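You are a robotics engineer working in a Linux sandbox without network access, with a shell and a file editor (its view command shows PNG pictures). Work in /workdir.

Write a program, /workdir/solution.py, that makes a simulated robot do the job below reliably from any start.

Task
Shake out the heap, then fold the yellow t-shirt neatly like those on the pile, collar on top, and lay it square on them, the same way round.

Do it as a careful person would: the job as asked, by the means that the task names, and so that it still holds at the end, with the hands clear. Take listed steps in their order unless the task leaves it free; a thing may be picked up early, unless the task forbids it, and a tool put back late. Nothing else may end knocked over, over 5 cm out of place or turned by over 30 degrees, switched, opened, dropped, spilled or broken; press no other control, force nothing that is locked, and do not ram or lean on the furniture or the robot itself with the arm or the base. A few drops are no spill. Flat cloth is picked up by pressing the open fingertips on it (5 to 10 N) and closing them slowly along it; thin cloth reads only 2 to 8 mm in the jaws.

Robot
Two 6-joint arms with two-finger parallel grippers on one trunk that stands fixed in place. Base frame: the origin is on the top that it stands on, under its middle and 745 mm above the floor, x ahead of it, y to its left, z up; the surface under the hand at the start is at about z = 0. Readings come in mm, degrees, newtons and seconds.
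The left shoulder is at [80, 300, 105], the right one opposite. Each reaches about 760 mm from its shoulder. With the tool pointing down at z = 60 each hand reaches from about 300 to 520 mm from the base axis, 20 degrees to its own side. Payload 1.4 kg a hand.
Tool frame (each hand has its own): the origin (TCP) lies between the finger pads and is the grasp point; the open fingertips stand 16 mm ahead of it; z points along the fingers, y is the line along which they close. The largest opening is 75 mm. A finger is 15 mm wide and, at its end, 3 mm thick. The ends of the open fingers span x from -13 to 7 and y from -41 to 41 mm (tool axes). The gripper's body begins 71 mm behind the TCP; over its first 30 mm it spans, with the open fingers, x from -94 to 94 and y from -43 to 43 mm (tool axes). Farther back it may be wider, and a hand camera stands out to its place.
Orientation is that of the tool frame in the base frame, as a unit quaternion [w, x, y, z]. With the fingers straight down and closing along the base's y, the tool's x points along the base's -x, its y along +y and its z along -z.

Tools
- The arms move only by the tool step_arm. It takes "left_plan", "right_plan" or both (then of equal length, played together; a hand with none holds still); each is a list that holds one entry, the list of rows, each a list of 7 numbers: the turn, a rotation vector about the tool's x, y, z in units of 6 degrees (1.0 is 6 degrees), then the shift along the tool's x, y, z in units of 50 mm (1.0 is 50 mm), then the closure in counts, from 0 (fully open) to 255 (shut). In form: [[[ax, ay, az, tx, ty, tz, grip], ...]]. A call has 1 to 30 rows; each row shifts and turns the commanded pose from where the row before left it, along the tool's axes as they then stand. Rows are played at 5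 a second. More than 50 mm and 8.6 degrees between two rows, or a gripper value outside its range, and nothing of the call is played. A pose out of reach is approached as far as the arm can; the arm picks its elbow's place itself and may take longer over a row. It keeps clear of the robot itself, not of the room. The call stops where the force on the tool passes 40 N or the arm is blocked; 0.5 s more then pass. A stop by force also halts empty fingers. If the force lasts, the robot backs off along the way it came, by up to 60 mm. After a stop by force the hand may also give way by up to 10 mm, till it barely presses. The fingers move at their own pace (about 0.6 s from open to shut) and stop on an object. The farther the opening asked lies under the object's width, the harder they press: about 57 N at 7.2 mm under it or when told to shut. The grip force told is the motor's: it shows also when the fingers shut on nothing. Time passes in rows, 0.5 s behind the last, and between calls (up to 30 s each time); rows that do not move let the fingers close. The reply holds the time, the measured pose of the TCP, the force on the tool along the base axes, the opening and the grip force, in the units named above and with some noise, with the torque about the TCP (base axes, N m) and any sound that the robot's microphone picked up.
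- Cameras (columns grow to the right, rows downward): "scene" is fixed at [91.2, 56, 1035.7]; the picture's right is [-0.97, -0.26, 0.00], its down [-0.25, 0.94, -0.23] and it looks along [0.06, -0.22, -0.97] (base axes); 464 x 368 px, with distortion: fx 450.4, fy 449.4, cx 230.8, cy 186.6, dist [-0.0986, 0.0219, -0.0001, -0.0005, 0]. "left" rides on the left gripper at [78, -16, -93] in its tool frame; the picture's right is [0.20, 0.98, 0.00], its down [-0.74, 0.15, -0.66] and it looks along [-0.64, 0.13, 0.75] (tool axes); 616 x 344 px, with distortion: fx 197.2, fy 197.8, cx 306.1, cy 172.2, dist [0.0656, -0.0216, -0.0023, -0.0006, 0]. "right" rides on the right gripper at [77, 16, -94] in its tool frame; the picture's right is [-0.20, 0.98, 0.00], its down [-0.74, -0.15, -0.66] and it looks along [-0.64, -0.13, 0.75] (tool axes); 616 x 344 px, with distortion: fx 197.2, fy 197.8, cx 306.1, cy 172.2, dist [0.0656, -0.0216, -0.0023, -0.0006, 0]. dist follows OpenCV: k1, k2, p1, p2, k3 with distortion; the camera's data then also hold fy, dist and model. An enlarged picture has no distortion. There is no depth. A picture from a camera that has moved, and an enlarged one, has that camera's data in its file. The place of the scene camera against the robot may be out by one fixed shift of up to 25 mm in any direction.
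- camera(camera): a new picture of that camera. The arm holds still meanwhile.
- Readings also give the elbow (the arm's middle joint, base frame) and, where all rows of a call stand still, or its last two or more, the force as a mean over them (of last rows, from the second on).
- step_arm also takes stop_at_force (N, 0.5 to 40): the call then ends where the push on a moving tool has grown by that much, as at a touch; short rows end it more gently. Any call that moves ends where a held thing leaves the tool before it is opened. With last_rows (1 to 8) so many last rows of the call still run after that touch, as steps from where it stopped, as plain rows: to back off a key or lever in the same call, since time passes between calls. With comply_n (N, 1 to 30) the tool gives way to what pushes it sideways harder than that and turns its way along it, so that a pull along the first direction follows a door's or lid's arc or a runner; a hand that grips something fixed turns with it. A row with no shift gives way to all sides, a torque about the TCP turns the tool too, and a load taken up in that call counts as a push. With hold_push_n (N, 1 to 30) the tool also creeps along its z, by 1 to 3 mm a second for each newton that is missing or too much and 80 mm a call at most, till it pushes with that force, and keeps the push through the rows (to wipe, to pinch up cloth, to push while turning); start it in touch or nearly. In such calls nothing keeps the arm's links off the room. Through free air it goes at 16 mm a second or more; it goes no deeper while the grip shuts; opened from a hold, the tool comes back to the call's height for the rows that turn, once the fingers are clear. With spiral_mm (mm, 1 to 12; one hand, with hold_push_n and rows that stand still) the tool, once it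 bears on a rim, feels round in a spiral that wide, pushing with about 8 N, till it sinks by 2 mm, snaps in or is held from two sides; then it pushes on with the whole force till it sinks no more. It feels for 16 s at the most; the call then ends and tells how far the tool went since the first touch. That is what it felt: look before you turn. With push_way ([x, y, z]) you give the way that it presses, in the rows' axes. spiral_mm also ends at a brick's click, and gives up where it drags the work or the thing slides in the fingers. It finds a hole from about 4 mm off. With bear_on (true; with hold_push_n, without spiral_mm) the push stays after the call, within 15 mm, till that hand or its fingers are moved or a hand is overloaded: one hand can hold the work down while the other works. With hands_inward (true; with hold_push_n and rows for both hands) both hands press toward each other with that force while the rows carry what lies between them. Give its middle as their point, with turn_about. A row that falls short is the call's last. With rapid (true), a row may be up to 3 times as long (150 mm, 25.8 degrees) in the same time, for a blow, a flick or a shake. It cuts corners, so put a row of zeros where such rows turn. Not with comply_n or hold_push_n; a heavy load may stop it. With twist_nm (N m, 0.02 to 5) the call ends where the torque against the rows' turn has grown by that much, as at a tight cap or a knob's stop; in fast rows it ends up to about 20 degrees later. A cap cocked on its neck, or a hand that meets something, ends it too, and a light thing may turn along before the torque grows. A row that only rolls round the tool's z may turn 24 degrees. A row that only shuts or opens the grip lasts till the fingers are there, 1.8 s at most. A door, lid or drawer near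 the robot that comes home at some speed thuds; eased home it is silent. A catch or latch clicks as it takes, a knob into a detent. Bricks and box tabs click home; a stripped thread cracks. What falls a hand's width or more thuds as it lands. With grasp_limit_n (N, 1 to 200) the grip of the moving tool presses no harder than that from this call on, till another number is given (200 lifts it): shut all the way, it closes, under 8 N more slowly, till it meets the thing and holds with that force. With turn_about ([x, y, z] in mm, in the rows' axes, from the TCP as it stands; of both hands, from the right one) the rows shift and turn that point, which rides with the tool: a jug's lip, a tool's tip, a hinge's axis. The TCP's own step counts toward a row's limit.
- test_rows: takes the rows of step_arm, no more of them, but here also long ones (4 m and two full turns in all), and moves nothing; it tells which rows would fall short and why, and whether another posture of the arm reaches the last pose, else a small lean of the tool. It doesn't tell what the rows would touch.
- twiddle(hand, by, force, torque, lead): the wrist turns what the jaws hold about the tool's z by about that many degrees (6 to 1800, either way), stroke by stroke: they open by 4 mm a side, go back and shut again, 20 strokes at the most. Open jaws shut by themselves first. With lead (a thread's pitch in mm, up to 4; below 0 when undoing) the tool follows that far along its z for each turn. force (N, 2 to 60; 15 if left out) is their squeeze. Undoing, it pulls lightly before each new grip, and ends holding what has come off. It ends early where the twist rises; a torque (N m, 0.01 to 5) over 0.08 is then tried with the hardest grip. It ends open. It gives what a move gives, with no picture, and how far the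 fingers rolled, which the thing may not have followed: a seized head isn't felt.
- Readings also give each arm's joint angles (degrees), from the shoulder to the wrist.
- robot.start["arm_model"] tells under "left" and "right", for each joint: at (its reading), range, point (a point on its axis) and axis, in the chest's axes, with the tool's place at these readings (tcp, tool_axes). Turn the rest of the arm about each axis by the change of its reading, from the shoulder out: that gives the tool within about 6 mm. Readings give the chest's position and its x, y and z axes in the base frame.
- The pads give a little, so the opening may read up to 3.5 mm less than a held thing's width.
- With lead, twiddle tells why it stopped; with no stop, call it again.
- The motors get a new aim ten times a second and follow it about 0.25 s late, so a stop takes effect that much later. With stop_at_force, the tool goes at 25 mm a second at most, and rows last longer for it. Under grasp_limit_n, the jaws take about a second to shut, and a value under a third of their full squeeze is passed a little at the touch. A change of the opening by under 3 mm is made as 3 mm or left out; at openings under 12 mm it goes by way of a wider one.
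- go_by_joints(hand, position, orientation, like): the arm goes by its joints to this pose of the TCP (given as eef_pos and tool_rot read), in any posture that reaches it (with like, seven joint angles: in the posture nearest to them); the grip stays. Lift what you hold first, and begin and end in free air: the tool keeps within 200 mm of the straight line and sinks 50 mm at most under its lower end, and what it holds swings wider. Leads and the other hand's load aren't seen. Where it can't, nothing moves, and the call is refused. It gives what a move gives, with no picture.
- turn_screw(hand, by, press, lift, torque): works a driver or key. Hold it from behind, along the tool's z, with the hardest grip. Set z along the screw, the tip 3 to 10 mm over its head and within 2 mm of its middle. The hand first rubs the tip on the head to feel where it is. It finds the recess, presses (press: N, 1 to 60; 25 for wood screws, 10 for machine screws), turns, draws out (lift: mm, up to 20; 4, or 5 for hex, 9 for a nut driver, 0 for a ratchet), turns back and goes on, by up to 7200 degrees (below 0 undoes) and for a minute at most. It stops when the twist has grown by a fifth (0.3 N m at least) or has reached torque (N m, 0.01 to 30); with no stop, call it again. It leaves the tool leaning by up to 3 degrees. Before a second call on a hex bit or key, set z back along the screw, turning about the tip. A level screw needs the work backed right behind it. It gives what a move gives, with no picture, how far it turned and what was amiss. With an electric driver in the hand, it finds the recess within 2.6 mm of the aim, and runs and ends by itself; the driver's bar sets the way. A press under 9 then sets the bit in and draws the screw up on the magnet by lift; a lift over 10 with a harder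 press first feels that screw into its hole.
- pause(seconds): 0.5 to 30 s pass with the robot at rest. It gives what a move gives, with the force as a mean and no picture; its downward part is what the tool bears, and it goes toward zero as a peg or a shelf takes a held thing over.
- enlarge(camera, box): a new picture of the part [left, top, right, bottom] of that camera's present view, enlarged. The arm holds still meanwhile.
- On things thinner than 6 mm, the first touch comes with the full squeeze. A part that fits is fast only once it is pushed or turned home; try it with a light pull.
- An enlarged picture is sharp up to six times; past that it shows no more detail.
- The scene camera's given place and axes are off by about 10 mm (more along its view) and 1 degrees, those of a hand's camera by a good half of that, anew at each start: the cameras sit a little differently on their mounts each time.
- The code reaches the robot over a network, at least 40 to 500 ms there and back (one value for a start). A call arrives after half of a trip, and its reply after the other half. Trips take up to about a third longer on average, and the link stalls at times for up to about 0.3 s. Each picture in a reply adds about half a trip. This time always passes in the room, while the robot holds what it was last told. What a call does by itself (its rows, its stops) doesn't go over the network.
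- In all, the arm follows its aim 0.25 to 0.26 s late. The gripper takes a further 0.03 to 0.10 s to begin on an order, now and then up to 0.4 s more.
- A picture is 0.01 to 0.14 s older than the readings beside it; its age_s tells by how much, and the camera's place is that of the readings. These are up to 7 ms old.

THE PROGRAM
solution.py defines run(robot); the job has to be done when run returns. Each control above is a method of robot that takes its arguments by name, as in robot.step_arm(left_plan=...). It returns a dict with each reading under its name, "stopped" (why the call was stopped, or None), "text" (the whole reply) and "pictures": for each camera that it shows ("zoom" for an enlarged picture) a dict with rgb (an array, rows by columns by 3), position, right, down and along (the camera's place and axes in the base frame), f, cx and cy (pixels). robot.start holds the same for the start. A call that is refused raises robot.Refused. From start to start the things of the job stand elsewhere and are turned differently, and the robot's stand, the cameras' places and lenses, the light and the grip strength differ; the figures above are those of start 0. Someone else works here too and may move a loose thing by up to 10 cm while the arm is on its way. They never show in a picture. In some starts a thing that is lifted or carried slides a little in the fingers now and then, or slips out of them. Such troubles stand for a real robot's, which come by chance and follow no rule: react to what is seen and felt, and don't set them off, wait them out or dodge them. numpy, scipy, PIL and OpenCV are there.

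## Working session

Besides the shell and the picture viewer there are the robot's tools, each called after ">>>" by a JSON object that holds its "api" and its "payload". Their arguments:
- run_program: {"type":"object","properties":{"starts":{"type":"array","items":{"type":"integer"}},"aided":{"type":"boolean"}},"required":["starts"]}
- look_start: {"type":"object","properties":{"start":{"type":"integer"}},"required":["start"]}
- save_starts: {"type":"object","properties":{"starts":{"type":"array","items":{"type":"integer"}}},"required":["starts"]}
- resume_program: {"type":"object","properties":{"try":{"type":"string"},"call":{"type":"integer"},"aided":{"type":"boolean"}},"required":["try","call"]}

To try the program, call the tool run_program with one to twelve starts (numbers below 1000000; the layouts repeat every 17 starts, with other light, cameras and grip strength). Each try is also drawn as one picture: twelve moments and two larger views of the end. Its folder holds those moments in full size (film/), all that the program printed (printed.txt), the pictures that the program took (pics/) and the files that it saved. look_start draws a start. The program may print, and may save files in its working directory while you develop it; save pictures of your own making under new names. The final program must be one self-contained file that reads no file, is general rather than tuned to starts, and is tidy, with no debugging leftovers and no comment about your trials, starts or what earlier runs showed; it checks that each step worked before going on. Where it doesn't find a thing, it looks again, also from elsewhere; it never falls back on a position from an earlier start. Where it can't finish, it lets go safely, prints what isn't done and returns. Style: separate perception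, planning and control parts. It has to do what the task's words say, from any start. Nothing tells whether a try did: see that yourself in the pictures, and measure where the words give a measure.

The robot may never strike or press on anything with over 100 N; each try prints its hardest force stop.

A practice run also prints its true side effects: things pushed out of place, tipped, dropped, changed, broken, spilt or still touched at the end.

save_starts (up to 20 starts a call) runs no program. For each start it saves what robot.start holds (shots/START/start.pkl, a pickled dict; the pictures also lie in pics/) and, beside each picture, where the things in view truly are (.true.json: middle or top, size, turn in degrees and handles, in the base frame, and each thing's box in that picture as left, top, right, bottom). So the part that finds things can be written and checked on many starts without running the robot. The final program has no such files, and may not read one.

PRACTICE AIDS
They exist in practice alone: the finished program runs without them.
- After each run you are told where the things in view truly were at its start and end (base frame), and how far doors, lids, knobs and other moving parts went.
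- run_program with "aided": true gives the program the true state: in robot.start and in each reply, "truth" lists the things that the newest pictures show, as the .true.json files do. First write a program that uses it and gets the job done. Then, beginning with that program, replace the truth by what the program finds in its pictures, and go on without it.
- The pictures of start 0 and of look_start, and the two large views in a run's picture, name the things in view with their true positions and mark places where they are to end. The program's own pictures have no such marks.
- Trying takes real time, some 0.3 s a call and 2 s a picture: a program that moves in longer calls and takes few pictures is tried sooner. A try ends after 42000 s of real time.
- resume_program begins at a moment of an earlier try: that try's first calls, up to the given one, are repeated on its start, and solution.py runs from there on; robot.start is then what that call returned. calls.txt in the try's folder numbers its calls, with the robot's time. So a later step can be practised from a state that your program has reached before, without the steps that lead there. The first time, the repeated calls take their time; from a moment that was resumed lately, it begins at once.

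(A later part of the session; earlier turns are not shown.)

```bash
cd /workdir; sed -n 1,330p src/i_plans.py
```

```text
from c_reach import *
from g_shirt import *
# =============================================================================
# Planning: grips, and the courses along which the cloth is carried
# =============================================================================
# A move is (grip, course); a course lists the fingertips' x, y and z and how far the cloth has been turned.

CORNER_INSET, OVERHANG, STROKE_ROOM, FOLD_SPANS = 15.0, 15.0, 25.0, (135.0, 150.0, 120.0)
RELEASE_LEAN, TAUT = 45.0, 13.0
# Row by row as the fingers shut, the shares that are left of a grip's opening, sweep and roll.
CLOSING = np.array([(1, 1, 1), (0.85, 0.6, 0.4), (0.62, 0.35, 0.2), (0.4, 0.15, 0.05), (0.18, 0.03, 0), (0, 0.01, 0), (0, 0, 0)])
ARC = np.array([(0.08, 0.3), (0.3, 0.62), (0.5, 0.7), (0.7, 0.6), (0.92, 0.22), (1.0, 0.0)])


class Bite(NamedTuple):
    """How far in an edge is gripped, how far the hand dips for it, and the least that its layers read in the jaws."""
    depth: float
    dip: float
    gap: float


HEM, FLANK, PACKET = Bite(26, 1.5, 1.7), Bite(22, 2.0, 1.3), Bite(37, 8.5, 4.5)
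DOUBLE_HEM, DOUBLE_FLANK = Bite(34, 6.0, 2.9), Bite(30, 4.5, 2.9)


class Grip:
    """A pinch whose fingertips come down on both sides of `point` and meet there."""
    sweep, dip, roll, skid, gap = 0.0, 0.0, 0.0, 0.0, EMPTY_GAP

    def __init__(self, point, outward, opening=42.0, slack=(-45, 45)):
        self.point, self.outward, self.opening, self.slack = np.asarray(point, float), unit(outward), opening, slack

    def spins(self, hand):
        heading = bearing(self.point - foot(hand))
        return [heading + wrap(bearing(self.outward) + quarter - heading) for quarter in (90, -90)]

    def sense(self, spin):
        return np.sign(direction(spin + 90) @ self.outward)

    def choices(self, cell, hand, spin):
        sense = self.sense(spin)
        return cell.choices(hand, at_height(self.point, 0.0), spin, self.slack, [-sense * (self.dip + self.roll)],
                            stroke=(sense * self.sweep, sense * self.roll))

    def widening(self, closed):
        """How much farther the fingers must open to pass the edge when the pinch ends in this pose."""
        return obliquity(closed[3] - bearing(self.outward) - 90) if self.sweep else 1.0

    def width(self, closed):
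        return min(self.opening * self.widening(closed), OPEN)

    def closing(self, closed, more_dip=0.0):
        """The poses from where the open fingers come down to where they are shut."""
        sense, sweep = self.sense(closed[3]), self.sweep * self.widening(closed)
        cants = (self.dip + more_dip + self.roll * (1 - CLOSING[:, 2:])) / self.widening(closed)
        poses = stroked(np.tile(closed, (len(CLOSING), 1)), sense * sweep * CLOSING[:, 1:2], sense * (self.dip + self.roll - cants))
        poses[:, :2] -= self.skid * (closed[4:] @ direction(closed[3])) * direction(closed[3])
        return poses + sweep * np.radians(cants[0]) * CLOSING[:, :1] * UP


class Scoop(Grip):
    """A grip that takes all layers at an edge: one finger holds them down, the other sweeps in along the table.

    The hand dips towards the sweeping finger, and rolls farther that way as friction bends the wrist back.
    """
    roll, run_up = 6.0, 11.0

    def __init__(self, edge, outward, bite, slack=(-36, 36)):
        super().__init__(edge - bite.depth * unit(outward), outward, bite.depth + self.run_up, slack)
        self.sweep, self.dip, self.gap = self.opening / 2, bite.dip, bite.gap


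class SlantScoop(Scoop):
    """A scoop that meets its edge aslant, and so must allow for the mm that the fingertips skid for each degree of tilt."""
    run_up, skid = 17.0, 0.25


def by_hand(grips):
    return dict(zip(SIDE, sorted(grips, key=lambda grip: -grip.point[1])))


def tip_grips(cloth, skirt, askew):
    """Pairs of grips at the tips of the outline, the likeliest to be the cuffs first.

    On a heap those are the outermost sharp tips. A shirt that was held `askew`, by a cuff and the opposite corner of the
    hem, lies with its other cuff farthest ahead.
    """
    tips = cloth.tips(45)
    if len(tips) < 2:
        raise Setback("the shirt shows no tips to hold it by")
    sharp = np.array([point for point, _, _ in tips[:max(sum(share < 0.345 for _, _, share in tips), 2)]])
    wanted = sharp[[sharp[:, 1].argmax(), sharp[:, 1].argmin()]]
    if skirt:
        wanted = skirt.place(CUFF * [[1, 1], [1, -1]])
    elif askew:
        far = max((point for point, _, _ in tips), key=lambda point: point[0])
        wanted = [far, max(wanted, key=lambda point: np.linalg.norm(point - far))]
    pairs = [pair for pair in itertools.combinations(tips, 2) if np.linalg.norm(pair[0][0] - pair[1][0]) > 120]
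    pairs.sort(key=lambda pair: cdist(wanted, [pair[0][0], pair[1][0]]).min(1).sum())
    return [by_hand(Grip(point - 11 * outward, outward) for point, outward, _ in pair) for pair in pairs[:5]]


def corner_grip(cloth, frame, side, slack):
    """A grip at a corner of the hem; `slack` is how far the hand may turn towards and away from the flank."""
    corner, down, aside = frame.place([0, side * HALF_WIDTH]), frame.way([-1, 0]), frame.way([0, side])
    near = [tip for tip, _, _ in cloth.tips(25) if np.linalg.norm(tip - corner) < 28]
    corner = near[0] if near else cloth.edge(corner, unit(down + aside))
    flank = cloth.edge(corner - 22 * down, aside, 3.0)
    return Scoop(cloth.edge(flank - 12 * aside, down, 3.0), down, HEM, side * np.array(slack))


def hem_grips(cloth, frame, slack):
    return dict(zip(SIDE, (corner_grip(cloth, frame, side, slack) for side in ((1, -1) if abs(frame.heading) < 120 else (-1, 1)))))


def flank_grips(cloth, frame, side):
    """Grips at both ends of a flank: at the hem and under the sleeve."""
    outward = frame.way([0, side])
    edge = cloth.edge(frame.place([225, side * HALF_WIDTH]), outward, 4.0, 30.0)
    return corner_grip(cloth, frame, side, (45, -45)), Scoop(edge, outward, HEM, (-45, 45))


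def fold_line_grips(cloth, frame, side, inset):
    """Grips at the hem and at the shoulder, on the line along which that side is folded."""
    up = frame.way([1, 0])
    hem = cloth.edge(frame.place([0, side * HEM_FOLD]), -up, 3.0)
    shoulder = cloth.edge(frame.place([407, side * (SIDE_FOLD + 10)]), up, 3.0)
    return Scoop(hem, -up, HEM._replace(depth=21)), Grip(shoulder - inset * up, frame.way([-0.35, side]))


def fold_edge_grips(cloth, frame, side, slack):
    """Grips at both ends of a side's fold; the hands may turn by `slack`."""
    outward, hem = frame.way([0, side]), frame.local(cloth.edge(frame.place([0, side * (HEM_FOLD - 20)]), frame.way([-1, 0])))[0]
    edges = [cloth.edge(frame.place([u, side * fold_line(u)]), outward, 5.0, 30.0) for u in (hem + 13, 380)]
    return by_hand(Scoop(edge, outward, DOUBLE_FLANK, (-slack, slack)) for edge in edges)


def crosswise(frame):
    return abs(frame.heading) > 45


def fold_over(grip, target, z):
    """The move that carries a grip over the line halfway to its target."""
    share, rise = ARC.T[:, :, None]
    way = target - grip.point
    return grip, np.hstack([grip.point + share * way, rise * np.linalg.norm(way) / 2 + share * z, 0 * share])


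def side_fold(cloth, frame, side):
    """The moves that fold in what lies beyond one side's fold line, at the sleeve and nearest to the hem."""
    (u, v), outward, moves = (frame.local(cloth.outline) * [1, side]).T, frame.way([0, side]), []
    beyond = v - fold_line(u)
    for upper in (True, False):
        zone = u > CROSS_FOLD + 15 if upper else u < CROSS_FOLD - 45
        overhang = beyond[zone].max(initial=0)
        if overhang > OVERHANG + 5 * (not upper):
            tip = u[zone & (beyond > overhang - min(40, 0.4 * overhang))]
            at = min((tip.min() + tip.max()) / 2, np.inf if upper else tip.min() + 22)
            edge = cloth.edge(frame.place([at, side * (fold_line(at) + overhang)]), outward)
            grip = Scoop(edge, outward, FLANK._replace(depth=np.clip(0.35 * overhang, FLANK.depth, 27)))
            held = frame.local(grip.point)
            line = min(fold_line(at) + (5 if upper else -3), side * held[1] - 14)
            ahead = (15 if crosswise(frame) else -13) * upper
            moves.append(fold_over(grip, frame.place([held[0] + ahead, 2 * side * line - held[1]]), 13.0))
    return moves


def flanks(cloth, frame, u):
    """The v of both edges of a shirt whose sides are folded in."""
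    edges = frame.local([cloth.edge(frame.place([u, side * fold_line(u)]), frame.way([0, side])) for side in (1, -1)])
    return np.clip(abs(edges[:, 1]), fold_line(u) - 8, fold_line(u) + 14) * [1, -1]


def end_grip(frame, edge, bite, slack):
    """A grip on one side of the folded shirt's lower end; the hand may turn by `slack` to make room for the other."""
    return Scoop(edge, frame.way([-1, 0]), bite, np.sign(frame.local(edge)[1]) * np.array([27, -slack]))


def flank_grip(cloth, frame, side):
    """A grip near the hem that sweeps in aslant over the folded flank."""
    edge = cloth.edge(frame.place([22, side * HEM_FOLD]), frame.way([0, side]), 4.0, 30.0)
    return SlantScoop(edge, frame.way([-1, side]), DOUBLE_FLANK, side * np.array([9, -18]))


def cross_folds(cloth, frame):
    """Pairs of moves that lay the hem over to the shoulders and draw it taut, the best for the shirt's heading first."""
    places = flanks(cloth, frame, 35.0) - [CORNER_INSET, -CORNER_INSET]
    at_hem = [end_grip(frame, cloth.edge(frame.place([0, v]), frame.way([-1, 0])), DOUBLE_HEM, 63) for v in places]
    options = [(at_hem, 4.0, 428.0), ([flank_grip(cloth, frame, side) for side in (1, -1)], 4.0, 412.0)]
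    for grips, spread, hem in options[::-1 if crosswise(frame) else 1]:
        held = frame.local([grip.point for grip in grips])
        half = np.ptp(held[:, 1]) / 2 + spread
        yield [fold_over(grip, frame.place([hem - u, side * half]), 17.0) for grip, u, side in zip(grips, held[:, 0], (1, -1))]


def stacking(cloth, frame, pile, span):
    """The moves that lift the folded shirt by its fold and lay it on the pile, its other face up."""
    middle, places = flanks(cloth, frame, CROSS_FOLD + 45).mean(), (span / 2, -span / 2)
    fold = frame.local([cloth.edge(frame.place([CROSS_FOLD, middle + v]), frame.way([-1, 0])) for v in places])[:, 0].mean()
    held, turn = fold + PACKET.depth, wrap(pile.heading + 180 - frame.heading)
    drop, end = LENGTH - held, held + (CROSS_FOLD - fold) / 2 - 9
    lift = [(*frame.place([held + ahead, middle]), z, 0) for ahead, z in ((8, 35), (55, 125), (80, PILE_TOP + drop + 12))]
    lay = [(*pile.place([end + ahead, 0]), PILE_TOP + z, turn)
           for ahead, z in ((drop + 30, drop + 12), (drop + 26, drop - 38), (0.63 * drop, 0.52 * drop), (50, 50), (0, 18))]
    course = np.vstack([lift, np.linspace(lift[-1], lay[0], 5)[1:-1], lay])
    spreads = np.r_[1.0, np.full(len(course) - 1, 1 + TAUT / span)]
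    aside = np.pad(spreads * direction(frame.heading + course[:, 3] + 90), ((0, 2), (0, 0))).T
    return [(end_grip(frame, frame.place([fold, middle + v]), PACKET, 45), course + v * aside) for v in places]


def sequence(*stages):
    return {hand: [stage[hand] for stage in stages] for hand in stages[0]}


def pinches(cell, now, grips):
    """For each way round of the hands, the poses in which they can make their grips, as (cost, poses), cheapest first."""
    ways = [[(hand, grip.choices(cell, hand, spin)) for spin in grip.spins(hand)] for hand, grip in grips.items()]
    return [cell.matches(dict(choices), now) for choices in itertools.product(*ways)]


def approach(cell, now, poses, height=135.0):
    """Legs that bring the hands to a little above these poses."""
    for rise in (60, 40):
        up = cell.rows({**now, **poses}, {hand: [p + rise * UP] for hand, p in poses.items()}, (), 80, 20)
        legs = up and cell.route(now, {hand: up[hand][-1] for hand in poses}, height)
        if legs:
            return legs
    raise NoWay(f"no clear path for the {' and '.join(poses)} hand")


def along_course(hand, closed, end, course):
    """Poses along a course, changing evenly from the one at the pinch to the one at its end."""
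    travel = np.cumsum(np.linalg.norm(np.diff(np.vstack([closed[:3], course[:, :3]]), axis=0), axis=1))
    total, poses = course[-1, 3], []
    for (*point, turn), share in zip(course[:-1], travel / travel[-1]):
        heading = bearing(point[:2] - foot(hand))
        spin = (1 - share) * (closed[3] + turn) + share * (end[3] + turn - total)
        lean = (1 - share) * turned(closed[4:], turn) + share * turned(end[4:], turn - total)
        poses.append([*point, np.clip(spin, heading - 104, heading + 104), *lean])
    return np.vstack([on_tips(poses), end])


def leaving(held, way, opening, climb):
    """The poses of a hand that has opened towards one side, has stroked on that way, climbing, and has risen."""
    closing = tool_axes(held)[:, 1]
    ahead = np.r_[np.sign(closing[:2] @ way) * closing[:2], np.zeros(4)]
    return held + opening * (np.c_[[0.5, 0.96, 1.08]] * ahead + abs(closing[2]) / 2 * UP) + np.c_[[1 + climb / 2, 1.5 + climb, 46]] * UP


def corrected(path, grip, course, held):
    """A path that ends where the cloth belongs which is really held, rather than the grip's point."""
    miss, way = np.clip(held - grip.point, -11, 11), unit(course[0, :2] - grip.point)
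    shift = np.linspace(miss, turned(miss - 2 * (miss @ way) * way, course[-1, 3]), len(path))
    return path + np.pad(shift, ((0, 0), (0, 4)))


def landings(cell, hand, grip, closed, course):
    """The choices of poses in which to let go at the end of a course: the mirror image of the pinch is best."""
    *tip, turn = course[-1]
    back = unit(grip.point - course[0, :2])
    sense, skew = grip.sense(closed[3]), round(2 * wrap(closed[3] - bearing(back) - 90, 180))
    lean = closed[4:] + (RELEASE_LEAN - closed[4:] @ back) * back
    return cell.choices(hand, np.array(tip), closed[3] + turn - skew, (min(skew, 0) - 27, max(skew, 0) + 27),
                        sense * np.array([48, 34, 18, 0, -18, -36]), turned(lean, turn), (-sense * STROKE_ROOM, 0.0))


def carries(cell, now, moves, pace):
    """Ways to make one move, or two at once, best first, as (grips, poses at the pinch, paths, courses) by hand."""
    options = []
    for hands in itertools.permutations(SIDE, len(moves)):
        grips, courses = (dict(zip(hands, part)) for part in zip(*moves))
        for found in pinches(cell, now, grips):
            for cost, closed in found[:21:20]:
                choices = {hand: landings(cell, hand, grips[hand], closed[hand], courses[hand]) for hand in hands}
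                options += [(cost + more, grips, courses, closed, end) for more, end in cell.matches(choices, now)[:1]]
    for cost, grips, courses, closed, end in sorted(options, key=lambda option: option[0])[:4]:
        keys = {hand: along_course(hand, closed[hand], end[hand], courses[hand]) for hand in grips}
        paths = cell.rows({**now, **closed}, keys, [-1], pace, 15)
        cell.last_cost = cost  # DEV
        if paths:
            yield grips, closed, paths, courses


# =============================================================================
# Planning: holding the shirt up and laying it out
# =============================================================================

HANG_HEIGHT = 455.0


class Lay(NamedTuple):
    """How cloth that hangs `length` from the hands is laid out; y and slant count towards the pile's side."""
    length: float
    x: float
    y: float
    stroke: float
    slant: float = 0.0
    shakes: int = 0
    sweep: float = 50.0
    pace: float = 55.0
    widest: float = 0.0


BY_CUFFS = Lay(280, 220, 20, stroke=120, shakes=2, pace=70, widest=490)
BY_HEM = Lay(400, 175, 0, stroke=170, slant=5.0)
BY_FLANK = Lay(330, 200, 10, stroke=170)
BY_FOLD_LINE = Lay(228, 243, 8, stroke=150, sweep=180)
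BY_FOLD = Lay(200, 248, 10, stroke=170, sweep=190)


def holding(hand, xy, z, spin, under_shelf):
    """A pose for holding cloth: the higher and farther out it is, the more the tool leans."""
    heading, radius = bearing(xy - foot(hand)), np.linalg.norm(xy - foot(hand))
    lean = np.interp(z, [0, 140, 330, 460], [np.interp(radius, [160, 280, 520, 650], [-12, 16, 16, 45]), 45, 85, 100])
    if under_shelf:
        heading = np.interp(z, [200, 400], [heading, SIDE[hand] * np.interp(xy[1] * SIDE[hand], [-50, 120], [-15, 20])])
    roll = np.interp(z, [100, 350], [100, 70 if under_shelf else 103])
    return on_tips([*xy, z, heading + np.clip(spin - heading, -roll, roll), *(lean * direction(heading))])


class Hang:
    """Both hands holding the cloth, their fingertips `span` apart."""

    def __init__(self, cell, span, spins):
        self.cell, self.span, self.spins = cell, span, spins

    def pair(self, middle, z, turn=0.0):
        return {hand: holding(hand, middle + side * self.span / 2 * direction(90 + turn), z, self.spins[hand] + turn,
                              side != self.cell.open_side) for hand, side in SIDE.items()}
```

```bash
cd /workdir; sed -n 330,560p src/i_plans.py; cat src/h_moves.py
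```

```text
    def aside(self, widest=0.0):
        """The y of the hands' middle that keeps them from under the shelf."""
        return self.cell.open_side * max(widest / 2 - 118, self.span / 2 - 110)

    def aloft(self, x, z, widest=0.0):
        return self.pair([x, self.aside(widest)], z)

    def laying(self, now, lay):
        """Paths that shake the cloth, lower its edge to the table, and lay it out by drawing the hands back."""
        side = self.cell.open_side
        shaking = [self.aloft(575, z) for z in (max(lay.length, 370), 460) * lay.shakes]
        for more, inward in ((0, 0), (15, 0), (15, 15), (30, 15), (50, 25), (80, 35)):
            x, stages = lay.x + more, []
            for ahead, z in ((620, max(lay.length + 35, 400)), (620, lay.length + 14), (620 - lay.sweep, lay.length - 18),
                             (min(x + 200, 770 - lay.sweep - 0.85 * lay.length), 158), (x + 55, 42), (x, 4)):
                y = lay.y - inward + (ahead - x) * np.tan(np.radians(lay.slant))
                y = max(y, side * self.aside()) if z > 295 else y
                stages.append(self.pair([ahead, side * y], z, side * lay.slant))
            paths = self.cell.rows(now, sequence(*shaking, *stages), (), [120] * len(shaking) + [25, 40, 35] + [lay.pace] * 3, 24)
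            if paths:
                return paths
        raise Setback("no way to lay the shirt down")


def draping(cell, now, hand):
    """A path that draws cloth which hangs from one hand across the middle of the table, towards that hand's side."""
    side = SIDE[hand]
    for top in (300, 220, 150):
        keys = [holding(hand, np.array([x, y * side]), z, now[hand][3], side != cell.open_side)
                for x, y, z in ((400, 60, top), (360, -110, top), (340, 120, 130), (340, 250, 6))]
        paths = cell.rows(now, {hand: keys}, (), 60, 20)
        if paths:
            return paths
    raise NoWay("no way to lay the shirt down")


def lifts(cell, now, grips, widest):
    """Ways to hold the cloth up by two grips, best first, as (grips, poses at the pinch, paths, hang)."""
    between = grips["left"].point - grips["right"].point
    middle, turn = grips["left"].point - between / 2, wrap(90 - bearing(between))
    options = []
    for found in pinches(cell, now, grips):
        ranked = []
        for cost, closed in found:
            spins = {hand: np.clip(closed[hand][3] + turn, -35 * side - 85, -35 * side + 85) for hand, side in SIDE.items()}
            ranked.append((cost + sum(((spins[hand] - closed[hand][3] - turn) / 60)**2 for hand in SIDE), closed, spins))
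        options += sorted(ranked, key=lambda option: option[0])[:25:8]
    for _, closed, spins in sorted(options, key=lambda option: option[0])[:8]:
        hang = Hang(cell, max(np.linalg.norm(between) + (-15 if widest else 10), 180), spins)
        raised = {hand: p + 55 * UP for hand, p in closed.items()}
        for x, z in ((480, 255), (410, 145)):
            places = np.linspace([*middle, 55, -turn], [x, middle[1] / 2, z, -turn / 3], 2 + int(abs(turn) / 40))[1:]
            stages = [hang.pair(place[:2], *place[2:]) for place in places]
            paths = cell.rows(closed, sequence(raised, *stages, hang.aloft(535, 330), hang.aloft(565, HANG_HEIGHT, widest)),
                              (), 85, 22)
            if paths:
                yield grips, closed, paths, hang


# =============================================================================
# Planning: poses for looking and for being seen
# =============================================================================

PILE_RADIUS = 150.0


def park_pose(hand):
    return pose([450.0, 310.0 * SIDE[hand]], 120.0, 0.0, 68.0)


def showing_pose(cell, hand, tip, lean_bearing, camera, other):
    """A pose that shows the fingertips to the camera past the gripper's body, or None."""
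    heading = bearing(tip[:2] - foot(hand))
    grid = np.array([(heading + spin, heading + way, size) for spin in range(-90, 91, 30) for way in range(-160, 161, 20)
                     for size in range(30, 81, 8)])
    poses = on_tips(np.c_[np.tile(tip, (len(grid), 1)), grid[:, 0], (grid[:, 2] * direction(grid[:, 1])).T])
    sight = np.einsum("nij,i->nj", tool_axes(poses), unit(camera - tip))
    clear = np.degrees(np.arccos(-sight[:, 2])) > np.where(sight[:, 0] < -0.2, 62, 50)
    lowest = (cell.obstacle(hand, poses)[0][:, 3:8, 2] - BALL_RADII[3:8]).min(1)
    fine = clear & (lowest > tip[2] + 25) & (cell.strain(hand, poses, other) < 0.5)
    fine &= cell.strain(hand, poses - 65 * UP, other) < 0.5
    cost = grid[:, 2] / 20 + abs(grid[:, 1] - heading - lean_bearing) / 50 + abs(grid[:, 0] - heading) / 120
    return poses[fine][cost[fine].argmin()] if fine.any() else None


def camera_angles(cell, hand, poses, points):
    """For each pose, the lines from the hand's camera to the points, and how far down and aside they lie in its view."""
    sights = points - cell.obstacle(hand, poses)[0][:, None, CAMERA_BALL]
    x, y, z = np.moveaxis(sights @ tool_axes(poses), -1, 0)
    return sights, np.degrees(np.arctan2(0.2 * SIDE[hand] * y - x, z)), np.degrees(np.arctan2(abs(y), np.hypot(x, z)))


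def viewing_poses(cell, hand, point, radius, other):
    """Poses in which the hand's camera has a circle in view beyond the fingertips, the steepest view first."""
    heading = bearing(point - foot(hand))
    grid = np.reshape(np.meshgrid(range(-150, 101, 50), range(-150, 151, 50), (170, 230, 290, 350), range(-90, 91, 45),
                                  range(0, 61, 15), range(-30, 31, 15)), (6, -1)).T
    poses = np.c_[point + turned(grid[:, :2], heading), grid[:, 2], heading + grid[:, 3], turned(grid[:, 4:], heading)]
    poses = poses[cell.strain(hand, poses, other) < 0.2]
    sights, down, aside = camera_angles(cell, hand, poses, at_height(point + radius * direction(np.arange(0, 360, 45)).T, PILE_TOP))
    beyond = np.maximum.reduce([2 * (2 - down), down - 42, aside - 44, 0 * down]).max(1)
    middle = sights.mean(1)
    return poses[np.argsort(np.hypot(*middle[:, :2].T) / -middle[:, 2] + beyond / 8)][:30:3]


def survey_poses(cell, hand, now, points, outward, count):
    """A tour of poses, as unlike as can be, from which the hand's camera looks down on a corner of the shirt's edge."""
    poses = np.random.default_rng(0).uniform([130, -220, 80, -105, -45, -45], [570, 360, 190, 105, 45, 45], (8000, 6))
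    poses[:, 1] *= SIDE[hand]
    poses[:, 3] += np.degrees(np.arctan2(*(poses[:, :2] - foot(hand)).T[::-1]))
    poses = poses[cell.strain(hand, poses, cell.obstacle(OTHER[hand], now[OTHER[hand]])) == 0]
    sights, down, aside = camera_angles(cell, hand, poses, points)
    shown = (down > 2) & (down < np.where(aside > 28, 75, 35)) & (aside < 52)
    shown &= np.linalg.norm(sights, axis=-1) < -2.2 * sights[..., 2]
    worth = np.linalg.eigvalsh(np.einsum("np,pi,pj->nij", shown, outward[:, :2], outward[:, :2])) @ [1.0, 0.1]
    poses = poses[np.argsort(-worth)[:np.clip((worth > 12).sum(), 60, 300)]]
    angles = joint_angles(hand, poses[:, :3], tool_axes(poses))[0]
    apart, chosen, tour = cdist(angles, angles), [0], [0]
    while len(chosen) < count:
        chosen.append(apart[chosen].min(0).argmax())
    while len(tour) < count:
        tour.append(min(set(chosen) - set(tour), key=apart[tour[-1]].item))
    return poses[tour]


# =============================================================================
# Planning: sliding the pile
# =============================================================================

BOARD, GYRATION = np.array([270.0, 220.0]), 115.0
STAND_OFF, PUSH_CANTS, PUSH_LENGTH, PUSH_LAG = 35.0, (24.0, 17.0, 10.0), 190.0, 8.0


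def pile_places(cloth, pile):
    """Places beside the folded shirt to which the pile could be slid, best first."""
    side = np.sign(pile.place(FOLDED_MIDDLE)[1] - cloth.centre[1])
    heading = pile.heading - np.clip(wrap(pile.heading + 4, 180), -24, 24)
    corners = FOLDED_MIDDLE + BOARD / 2 * [[1, 1], [1, -1], [-1, 1], [-1, -1]]
    for turn, ahead, room in itertools.product((0, 15, -15), (0, 30, -30), (15, 50)):
        x = 390 + 25 * direction(heading)[0] + ahead
        breadth = abs(Frame([x, 0], heading + turn, FOLDED_MIDDLE).place(corners)[:, 1]).max()
        yield Frame([x, side * ((cloth.outline[:, 1] * side).max() + breadth + room)], heading + turn, FOLDED_MIDDLE)


def slide_corner(start, goal):
    """Where the pile's middle turns on its way round the front of the arm's foot."""
    ends = [frame.place(FOLDED_MIDDLE) for frame in (start, goal)]
    outer = max(ends, key=lambda point: abs(point[1]))
    return np.array([np.clip(290.0, outer[0], max(ends[0][0], ends[1][0])), outer[1]])


def gliding(cell, hand, tips, spins, cants):
    """Poses that take the fingertips through these points, one pose a row, in the easiest of several ways.

    Each way has its own list of spins, one for each point, and its own cant.
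    """
    options = []
    for way, cant in zip(spins, cants):
        found = [cell.choices(hand, tip, spin, cants=[cant]) for tip, spin in zip(tips, way)]
        if all(len(poses) for poses, _ in found):
            options.append((sum(costs[0] for _, costs in found), np.array([poses[0, 0] for poses, _ in found])))
    if not options:
        raise NoWay("no way to slide the pile")
    keys = min(options, key=lambda option: option[0])[1]
    rows = np.r_[0, np.cumsum(spacing({hand: keys}, 15.0, 5.0) + 1e-6)]
    ticks = np.r_[0.0, 0.08, 0.16, 0.28, 0.5, np.linspace(min(1, rows[-1]), rows[-1], 1 + int(rows[-1]))]
    return resample(keys, np.interp(ticks, rows, range(len(keys))))


def dragging(cell, hand, start, goal):
    """Poses that press on the pile's middle and take it from one frame to another."""
    first, corner, last = start.place(FOLDED_MIDDLE), slide_corner(start, goal), goal.place(FOLDED_MIDDLE)
    travel = np.r_[0, np.cumsum(np.linalg.norm(np.diff([first, corner, last], axis=0), axis=1) + 1e-6)]
    shares = np.linspace(0, 1, 2 + int(travel[-1] / 45))
    points = resample(np.array([first, corner, last]), np.interp(shares * travel[-1], travel, range(3)))
    spins = bearing(points.mean(0) - foot(hand)) + np.c_[-60:61:30] + (shares - 0.5) * wrap(goal.heading - start.heading)
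    return gliding(cell, hand, at_height(points, PILE_TOP), spins, np.zeros(5))


def heading_after(heading, lever, shift):
    """The board's heading once a fingertip at that lever from its middle has pushed it by `shift`."""
    for _ in range(12):
        heading += np.degrees(turned(lever, heading + 90) @ shift / 12 / (GYRATION**2 + lever @ lever))
    return heading


def passes_foot(start, goal):
    """Whether the board keeps off the plate of the arm's foot on the straight way between two frames."""
    first, last = start.place(FOLDED_MIDDLE), goal.place(FOLDED_MIDDLE)
    corners = [(96.0, y * np.sign(last[1])) for y in (200, 300, 400)]
    frames = [Frame(first + share * (last - first), start.heading + share * wrap(goal.heading - start.heading))
              for share in np.linspace(0, 0.9, 19)]
    return all((abs(frame.local(corners)) - BOARD / 2).max(1).min() > 22 for frame in frames)


def waypoint(pile, home):
    """The frame to which the pile is pushed next: its home, or a place ahead of that on the way round the arm's foot."""
    x, y = home.place(FOLDED_MIDDLE)
    if abs(pile.place(FOLDED_MIDDLE)[1]) > abs(y) - 40:
        return home
    goals = [Frame([x + ahead, y], home.heading, FOLDED_MIDDLE) for ahead in range(0, 260, 10)]
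    return next((goal for goal in goals if passes_foot(pile, goal)), goals[-1])


def push_stroke(pile, target):
    """The fingertips' points and headings for one push on the board's edge towards a frame, and where that leaves the pile."""
    way = pile.local(target.place(FOLDED_MIDDLE)) - FOLDED_MIDDLE
    side = 90 * round(bearing(way) / 90)
    inward, length = direction(side), np.linalg.norm(way)
    length /= np.ceil(length / PUSH_LENGTH)
    goal = Frame(pile.place(FOLDED_MIDDLE + length * direction(np.clip(bearing(way), side - 25, side + 25))),
                 pile.heading + np.clip(wrap(target.heading - pile.heading), -length / 9, length / 9), FOLDED_MIDDLE)
    contacts = FOLDED_MIDDLE - inward * BOARD / 2 + np.c_[-72:73:4] * direction(side + 90)
    contact = min(contacts, key=lambda contact: abs(
        heading_after(pile.heading, contact - FOLDED_MIDDLE, goal.place(contact) - pile.place(contact)) - goal.heading))
    points = np.vstack([pile.place(contact - STAND_OFF * inward), np.linspace(pile.place(contact), goal.place(contact + PUSH_LAG * inward), 4)])
    return points, side + np.r_[pile.heading, np.linspace(pile.heading, goal.heading, 4)], goal


def pushing(cell, hands, points, headings):
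    """The first of the hands that can make a push with its fingertips ahead of its body, and its poses."""
    for cant, hand in itertools.product(PUSH_CANTS, hands):
        arm = bearing(points.mean(0) - foot(hand))
        spins = [headings - headings[2] + arm + wrap(headings[2] + quarter - arm) for quarter in (-90, 90)]
        with contextlib.suppress(NoWay):
            return hand, gliding(cell, hand, at_height(points, 0.0), spins, (cant, -cant))
    raise NoWay("no way to push the pile")
from f_station import *
# =============================================================================
# Control: handling the cloth and the pile
# =============================================================================

PILE_PRESS, TABLE_PRESS, STUCK = 25.0, 3.0, 14.0


def stiffness(hand, point):
    """How many newtons the fingertips press for each mm that they are aimed below the table."""
    return np.interp(np.linalg.norm(point[:2] - foot(hand)), [170, 260, 350, 450, 560], [4.5, 2.8, 2.4, 1.8, 1.0])


class Handler:
    """Pinches cloth, and hangs, lays and carries it; slides the pile."""

    def __init__(self, station):
        self.station, self.arms, self.cell = station, station.arms, station.cell
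        self.alarmed = False

    def press(self, poses, force, opening=None):
        """Sets the fingertips down at these poses, pressing with about that force."""
        arms, stiff = self.arms, {hand: stiffness(hand, p) for hand, p in poses.items()}
        paths = {hand: np.vstack([arms.now[hand], (arms.now[hand] + p) / 2, p + np.c_[[14, 5, 2 - force / stiff[hand]]] * UP])
                 for hand, p in poses.items()}
        for _ in range(4):
            with contextlib.suppress(Bumped):
                arms.play(paths, opening)
            amiss = {hand: force - arms.force(hand)[2] for hand in poses}
            paths = {hand: arms.now[hand] - np.c_[[0, min(0.8 * lack / stiff[hand], 6)]] * UP
                     for hand, lack in amiss.items() if not -5 < lack < 3.5}
            if not paths:
                return

    def hover(self, poses, opening, height=135.0):
        """Brings the hands over these poses."""
        for paths in approach(self.cell, self.arms.now, poses, height):
            self.arms.play(paths, opening)

    def lag(self, hand, grip):
        """How far the fingertips trail their aim in the direction of the grip's sweep, as a shift that would make up for it."""
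        aim = self.arms.now[hand]
        inward = -grip.sense(aim[3]) * direction(aim[3] + 90)
        return (tips_of(aim) - tips_of(self.arms.measured(hand)))[:2] @ inward, np.r_[inward, np.zeros(4)]

    def shut(self, grips, paths, opening):
        """Shuts the fingers along the paths; where the sweeping one sticks to the table, it is eased until it slides."""
        arms, scoops = self.arms, [hand for hand in paths if grips[hand].sweep]
        paths = {hand: path - path[0] + arms.now[hand] for hand, path in paths.items()}
        before = {hand: self.lag(hand, grips[hand])[0] for hand in scoops}
        arms.play({hand: path[:3] for hand, path in paths.items()}, {hand: opening[hand] * CLOSING[1:3, 0] for hand in paths})
        for _ in range(3):
            easing = {}
            for hand in scoops:
                lag, inward = self.lag(hand, grips[hand])
                short = lag - before[hand] - (arms.now[hand] - paths[hand][2]) @ inward
                self.station.robot.note('mid', hand, round(before[hand], 1), round(lag, 1), 'short', round(short, 1), arms.force(hand), arms.gap(hand))  # DEV
                if short > STUCK:
                    rise = 0.35 * max(arms.force(hand)[2], 6) / stiffness(hand, arms.now[hand])
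                    easing[hand] = arms.now[hand] + np.c_[[0, 0.7, 1]] * rise * UP + np.c_[[0, 0, 0.4]] * short * inward
            if not easing:
                break
            arms.play(easing)
        fade = np.linspace(1, [0, 0, 0.5, 0, 0, 0], len(CLOSING) - 2)
        arms.play({hand: path[2:] + fade * (arms.now[hand] - path[2]) for hand, path in paths.items()},
                  {hand: opening[hand] * CLOSING[3:, 0] for hand in paths})

    def pinch(self, grips, closed):
        """Closes the fingers along the table; a hand that gets too few layers tries once more, farther in."""
        arms, hands = self.arms, list(grips)
        paths = {hand: grip.closing(closed[hand]) for hand, grip in grips.items()}
        opening = {hand: grip.width(closed[hand]) for hand, grip in grips.items()}
        middle = np.mean([grip.point for grip in grips.values()], 0)
        for force in (11.0, 13.0):
            landing = {hand: paths[hand][0] for hand in hands}
            if force > 11:
                arms.grip({hand: max(arms.gap(hand), 12.0) for hand in hands})
                self.station.rise(hands, 25.0)
                self.hover(landing, opening, 0.0)
            self.press(landing, force)
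            with contextlib.suppress(Bumped):
                self.shut(grips, {hand: paths[hand] for hand in hands}, opening)
            for hand in hands:
                grip, lag = grips[hand], self.lag(hand, grips[hand])[0]
                self.station.robot.note('pinched', hand, type(grip).__name__, round(grip.opening), 'lag', round(lag, 1), 'gap', arms.gap(hand), tips_of(arms.measured(hand)) - np.r_[grip.point, 0])  # DEV
                inward = 4 * unit(middle - grip.point) - 5 * grip.outward
                more_dip = np.clip((12 - lag) / 4, -2.5, 2.5) * (grip.dip > 0)
                paths[hand] = grip.closing(closed[hand] + np.r_[inward, np.zeros(4)], more_dip)
                opening[hand] += 12.0
            hands = [hand for hand in hands if not arms.holds(hand) or arms.gap(hand) < grips[hand].gap]
            if not hands:
                return
        if any(not arms.holds(hand) or arms.gap(hand) < 0.6 * grips[hand].gap for hand in hands):
            self.let_go({hand: grip.outward for hand, grip in grips.items()})
            raise Missed("the fingers did not catch the cloth")

    def take(self, ways, cloth):
        """Makes the pinch of the first of these ways that the hands can get to, and gives that way."""
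        for way in ways:
            grips, closed = way[:2]
            try:
                self.hover({hand: grip.closing(closed[hand])[0] for hand, grip in grips.items()},
                           {hand: grip.width(closed[hand]) for hand, grip in grips.items()})
            except NoWay:
                continue
            self.alarmed = not self.alarmed and cloth.has_left(TableMap([self.station.scene()]))
            if self.alarmed:
                raise Missed("the shirt has been moved")
            self.station.robot.note('take', closed, {h: p[-1] for h, p in way[2].items()})  # DEV
            self.pinch(grips, closed)
            self.station.robot.probe('pinched', closed)  # DEV
            return way
        raise NoWay("the hands cannot get to the cloth")

    def let_go(self, ways, climb=0.0):
        """Opens the fingers so that only the one on the given side moves, strokes the cloth down that way, and lifts them."""
        arms = self.arms
        slipped = [arms.gap(hand) for hand in ways]  # DEV
        self.station.robot.probe('held', ways, True)  # DEV
        for opening in (48, 34, 20, 8):
            keys = {hand: leaving(arms.now[hand], way, opening, climb) for hand, way in ways.items()}
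            opened = {hand: np.linspace(arms.now[hand], poses[0], 4) for hand, poses in keys.items()}
            paths = self.cell.rows({**arms.now, **{hand: poses[0] for hand, poses in keys.items()}},
                                   {hand: poses[1:] for hand, poses in keys.items()}, (), 22.0, 20.0)
            if paths and self.cell.worst_strain(arms.now, opened) < 1.3:
                break
        arms.play(opened, {hand: max(opening, 30) * np.array([0.4, 0.75, 1.0]) + arms.gap(hand) for hand in ways})
        self.station.robot.note('opened', opening, slipped)  # DEV
        self.station.robot.probe('opened', ways)  # DEV
        if paths:
            arms.play(paths)
        else:
            self.station.rise(ways)

    def put_down(self):
        """Lowers what the hands may still hold, and lets go of it."""
        arms = self.arms
        hands = list(filter(arms.holds, SIDE))
        if not hands:
            return
        with contextlib.suppress(NoWay, Slipped):
            if len(hands) == 1 and arms.now[hands[0]][2] > 150:
                self.station.park([OTHER[hands[0]]])
                arms.play(draping(self.cell, arms.now, hands[0]))
        with contextlib.suppress(Slipped):
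            self.station.rise(hands, min(PILE_TOP + 50 - min(arms.now[hand][2] for hand in hands), -1.0))
        arms.grip({hand: 40.0 for hand in hands})
        self.station.rise(hands)

    def carry(self, options, cloth, pace=45.0, climb=0.0):
        """Makes the first set of simultaneous moves that can be made; if the cloth slips, it is taken back to where it lay."""
        grips, _, paths, courses = self.take((way for moves in options for way in carries(self.cell, self.arms.now, moves, pace)), cloth)
        better = {hand: corrected(path, grips[hand], courses[hand], tips_of(self.arms.measured(hand))[:2]) for hand, path in paths.items()}
        for share in (1.0, 0.5):
            blend = {hand: path + share * (better[hand] - path) for hand, path in paths.items()}
            if self.cell.worst_strain(self.arms.now, blend) < 1.5:
                paths = blend
                self.station.robot.note('corrected', share, {h: (better[h] - p)[-1, :2] for h, p in paths.items()})  # DEV
                break
        try:
            self.arms.play(paths)
        except (Slipped, Bumped) as trouble:
            with contextlib.suppress(Slipped, Bumped):
                self.arms.play(self.arms.way_back)
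            self.let_go({hand: grip.outward for hand, grip in grips.items()})
            raise Missed(trouble)
        self.let_go({hand: unit(course[-1, :2] - course[-2, :2]) for hand, course in courses.items()}, climb)

    def stretch(self, hang, widest):
        """Draws the raised hands apart until the cloth is taut."""
        hang.span = widest
        self.arms.move(sequence(hang.aloft(565, HANG_HEIGHT)), pace=10, stop_at_force=7)
        left, right = (tips_of(self.arms.measured(hand)) for hand in SIDE)
        hang.span = np.linalg.norm(left - right) - 12

    def shake_out(self, pairs, cloth, lay):
        """Holds the cloth up by the first pair of grips that can be made, shakes it and lays it out."""
        ways = (way for grips in pairs for way in lifts(self.cell, self.arms.now, grips, lay.widest))
        _, _, paths, hang = self.take(ways, cloth)
        try:
            self.arms.play(paths)
            if lay.widest:
                self.stretch(hang, lay.widest)
            self.station.robot.note('span', hang.span)  # DEV
            self.arms.play(hang.laying(self.arms.now, lay))
        except Slipped:
            self.put_down()
            raise
        self.let_go({hand: direction(lay.stroke * side) for hand, side in SIDE.items()})

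    def drag(self, hand, path):
        """Presses the open fingers on the pile and takes it along the path, making up for the arm's give; tells where it got to."""
        arms = self.arms
        self.hover({hand: path[0]}, {hand: OPEN}, 190.0)
        with contextlib.suppress(Bumped):
            arms.play({hand: np.linspace(arms.now[hand], path[0], 4)})
            arms.play({hand: np.vstack([np.tile(path[0], (7, 1)), path])}, hold_push_n=PILE_PRESS)
            for _ in range(2):
                lag = path[-1, :2] - arms.measured(hand)[:2]
                if np.linalg.norm(lag) > 10:
                    self.push_by(hand, lag)
            self.push_by(hand, arms.measured(hand)[:2] - arms.now[hand][:2])
        reached = tips_of(arms.measured(hand))[:2]
        self.station.rise([hand], 65.0)
        arms.settle(hand)
        return reached

    def push_by(self, hand, shift):
        shares = np.linspace(0, 1, 2 + int(np.linalg.norm(shift) / 15))[:, None]
        self.arms.play({hand: self.arms.now[hand] + shares * np.r_[shift, np.zeros(4)]}, hold_push_n=PILE_PRESS)

    def push(self, hand, path, way):
        """Slides the shut fingertips along the table, and takes them back from what they have pushed before they rise."""
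        arms = self.arms
        self.hover({hand: path[0] + 70 * UP}, {hand: 0.0}, 190.0)
        self.press({hand: path[0]}, TABLE_PRESS + 1)
        self.station.robot.note('down', tips_of(arms.measured(hand)), arms.force(hand))  # DEV
        with contextlib.suppress(Bumped):
            arms.play({hand: path - path[0] + arms.now[hand]}, hold_push_n=TABLE_PRESS)
        self.station.robot.note('pushed', tips_of(arms.measured(hand)), tips_of(path[-1]), arms.measured(hand)[3:], path[-1, 3:], arms.force(hand))  # DEV
        self.station.robot.probe('pushed', [hand])  # DEV
        arms.play({hand: arms.now[hand] + np.c_[[0, 15, 35, 45]] * np.r_[-way, 0.4, 0, 0, 0]})
        self.station.rise([hand], 100.0)
        arms.settle(hand)
```

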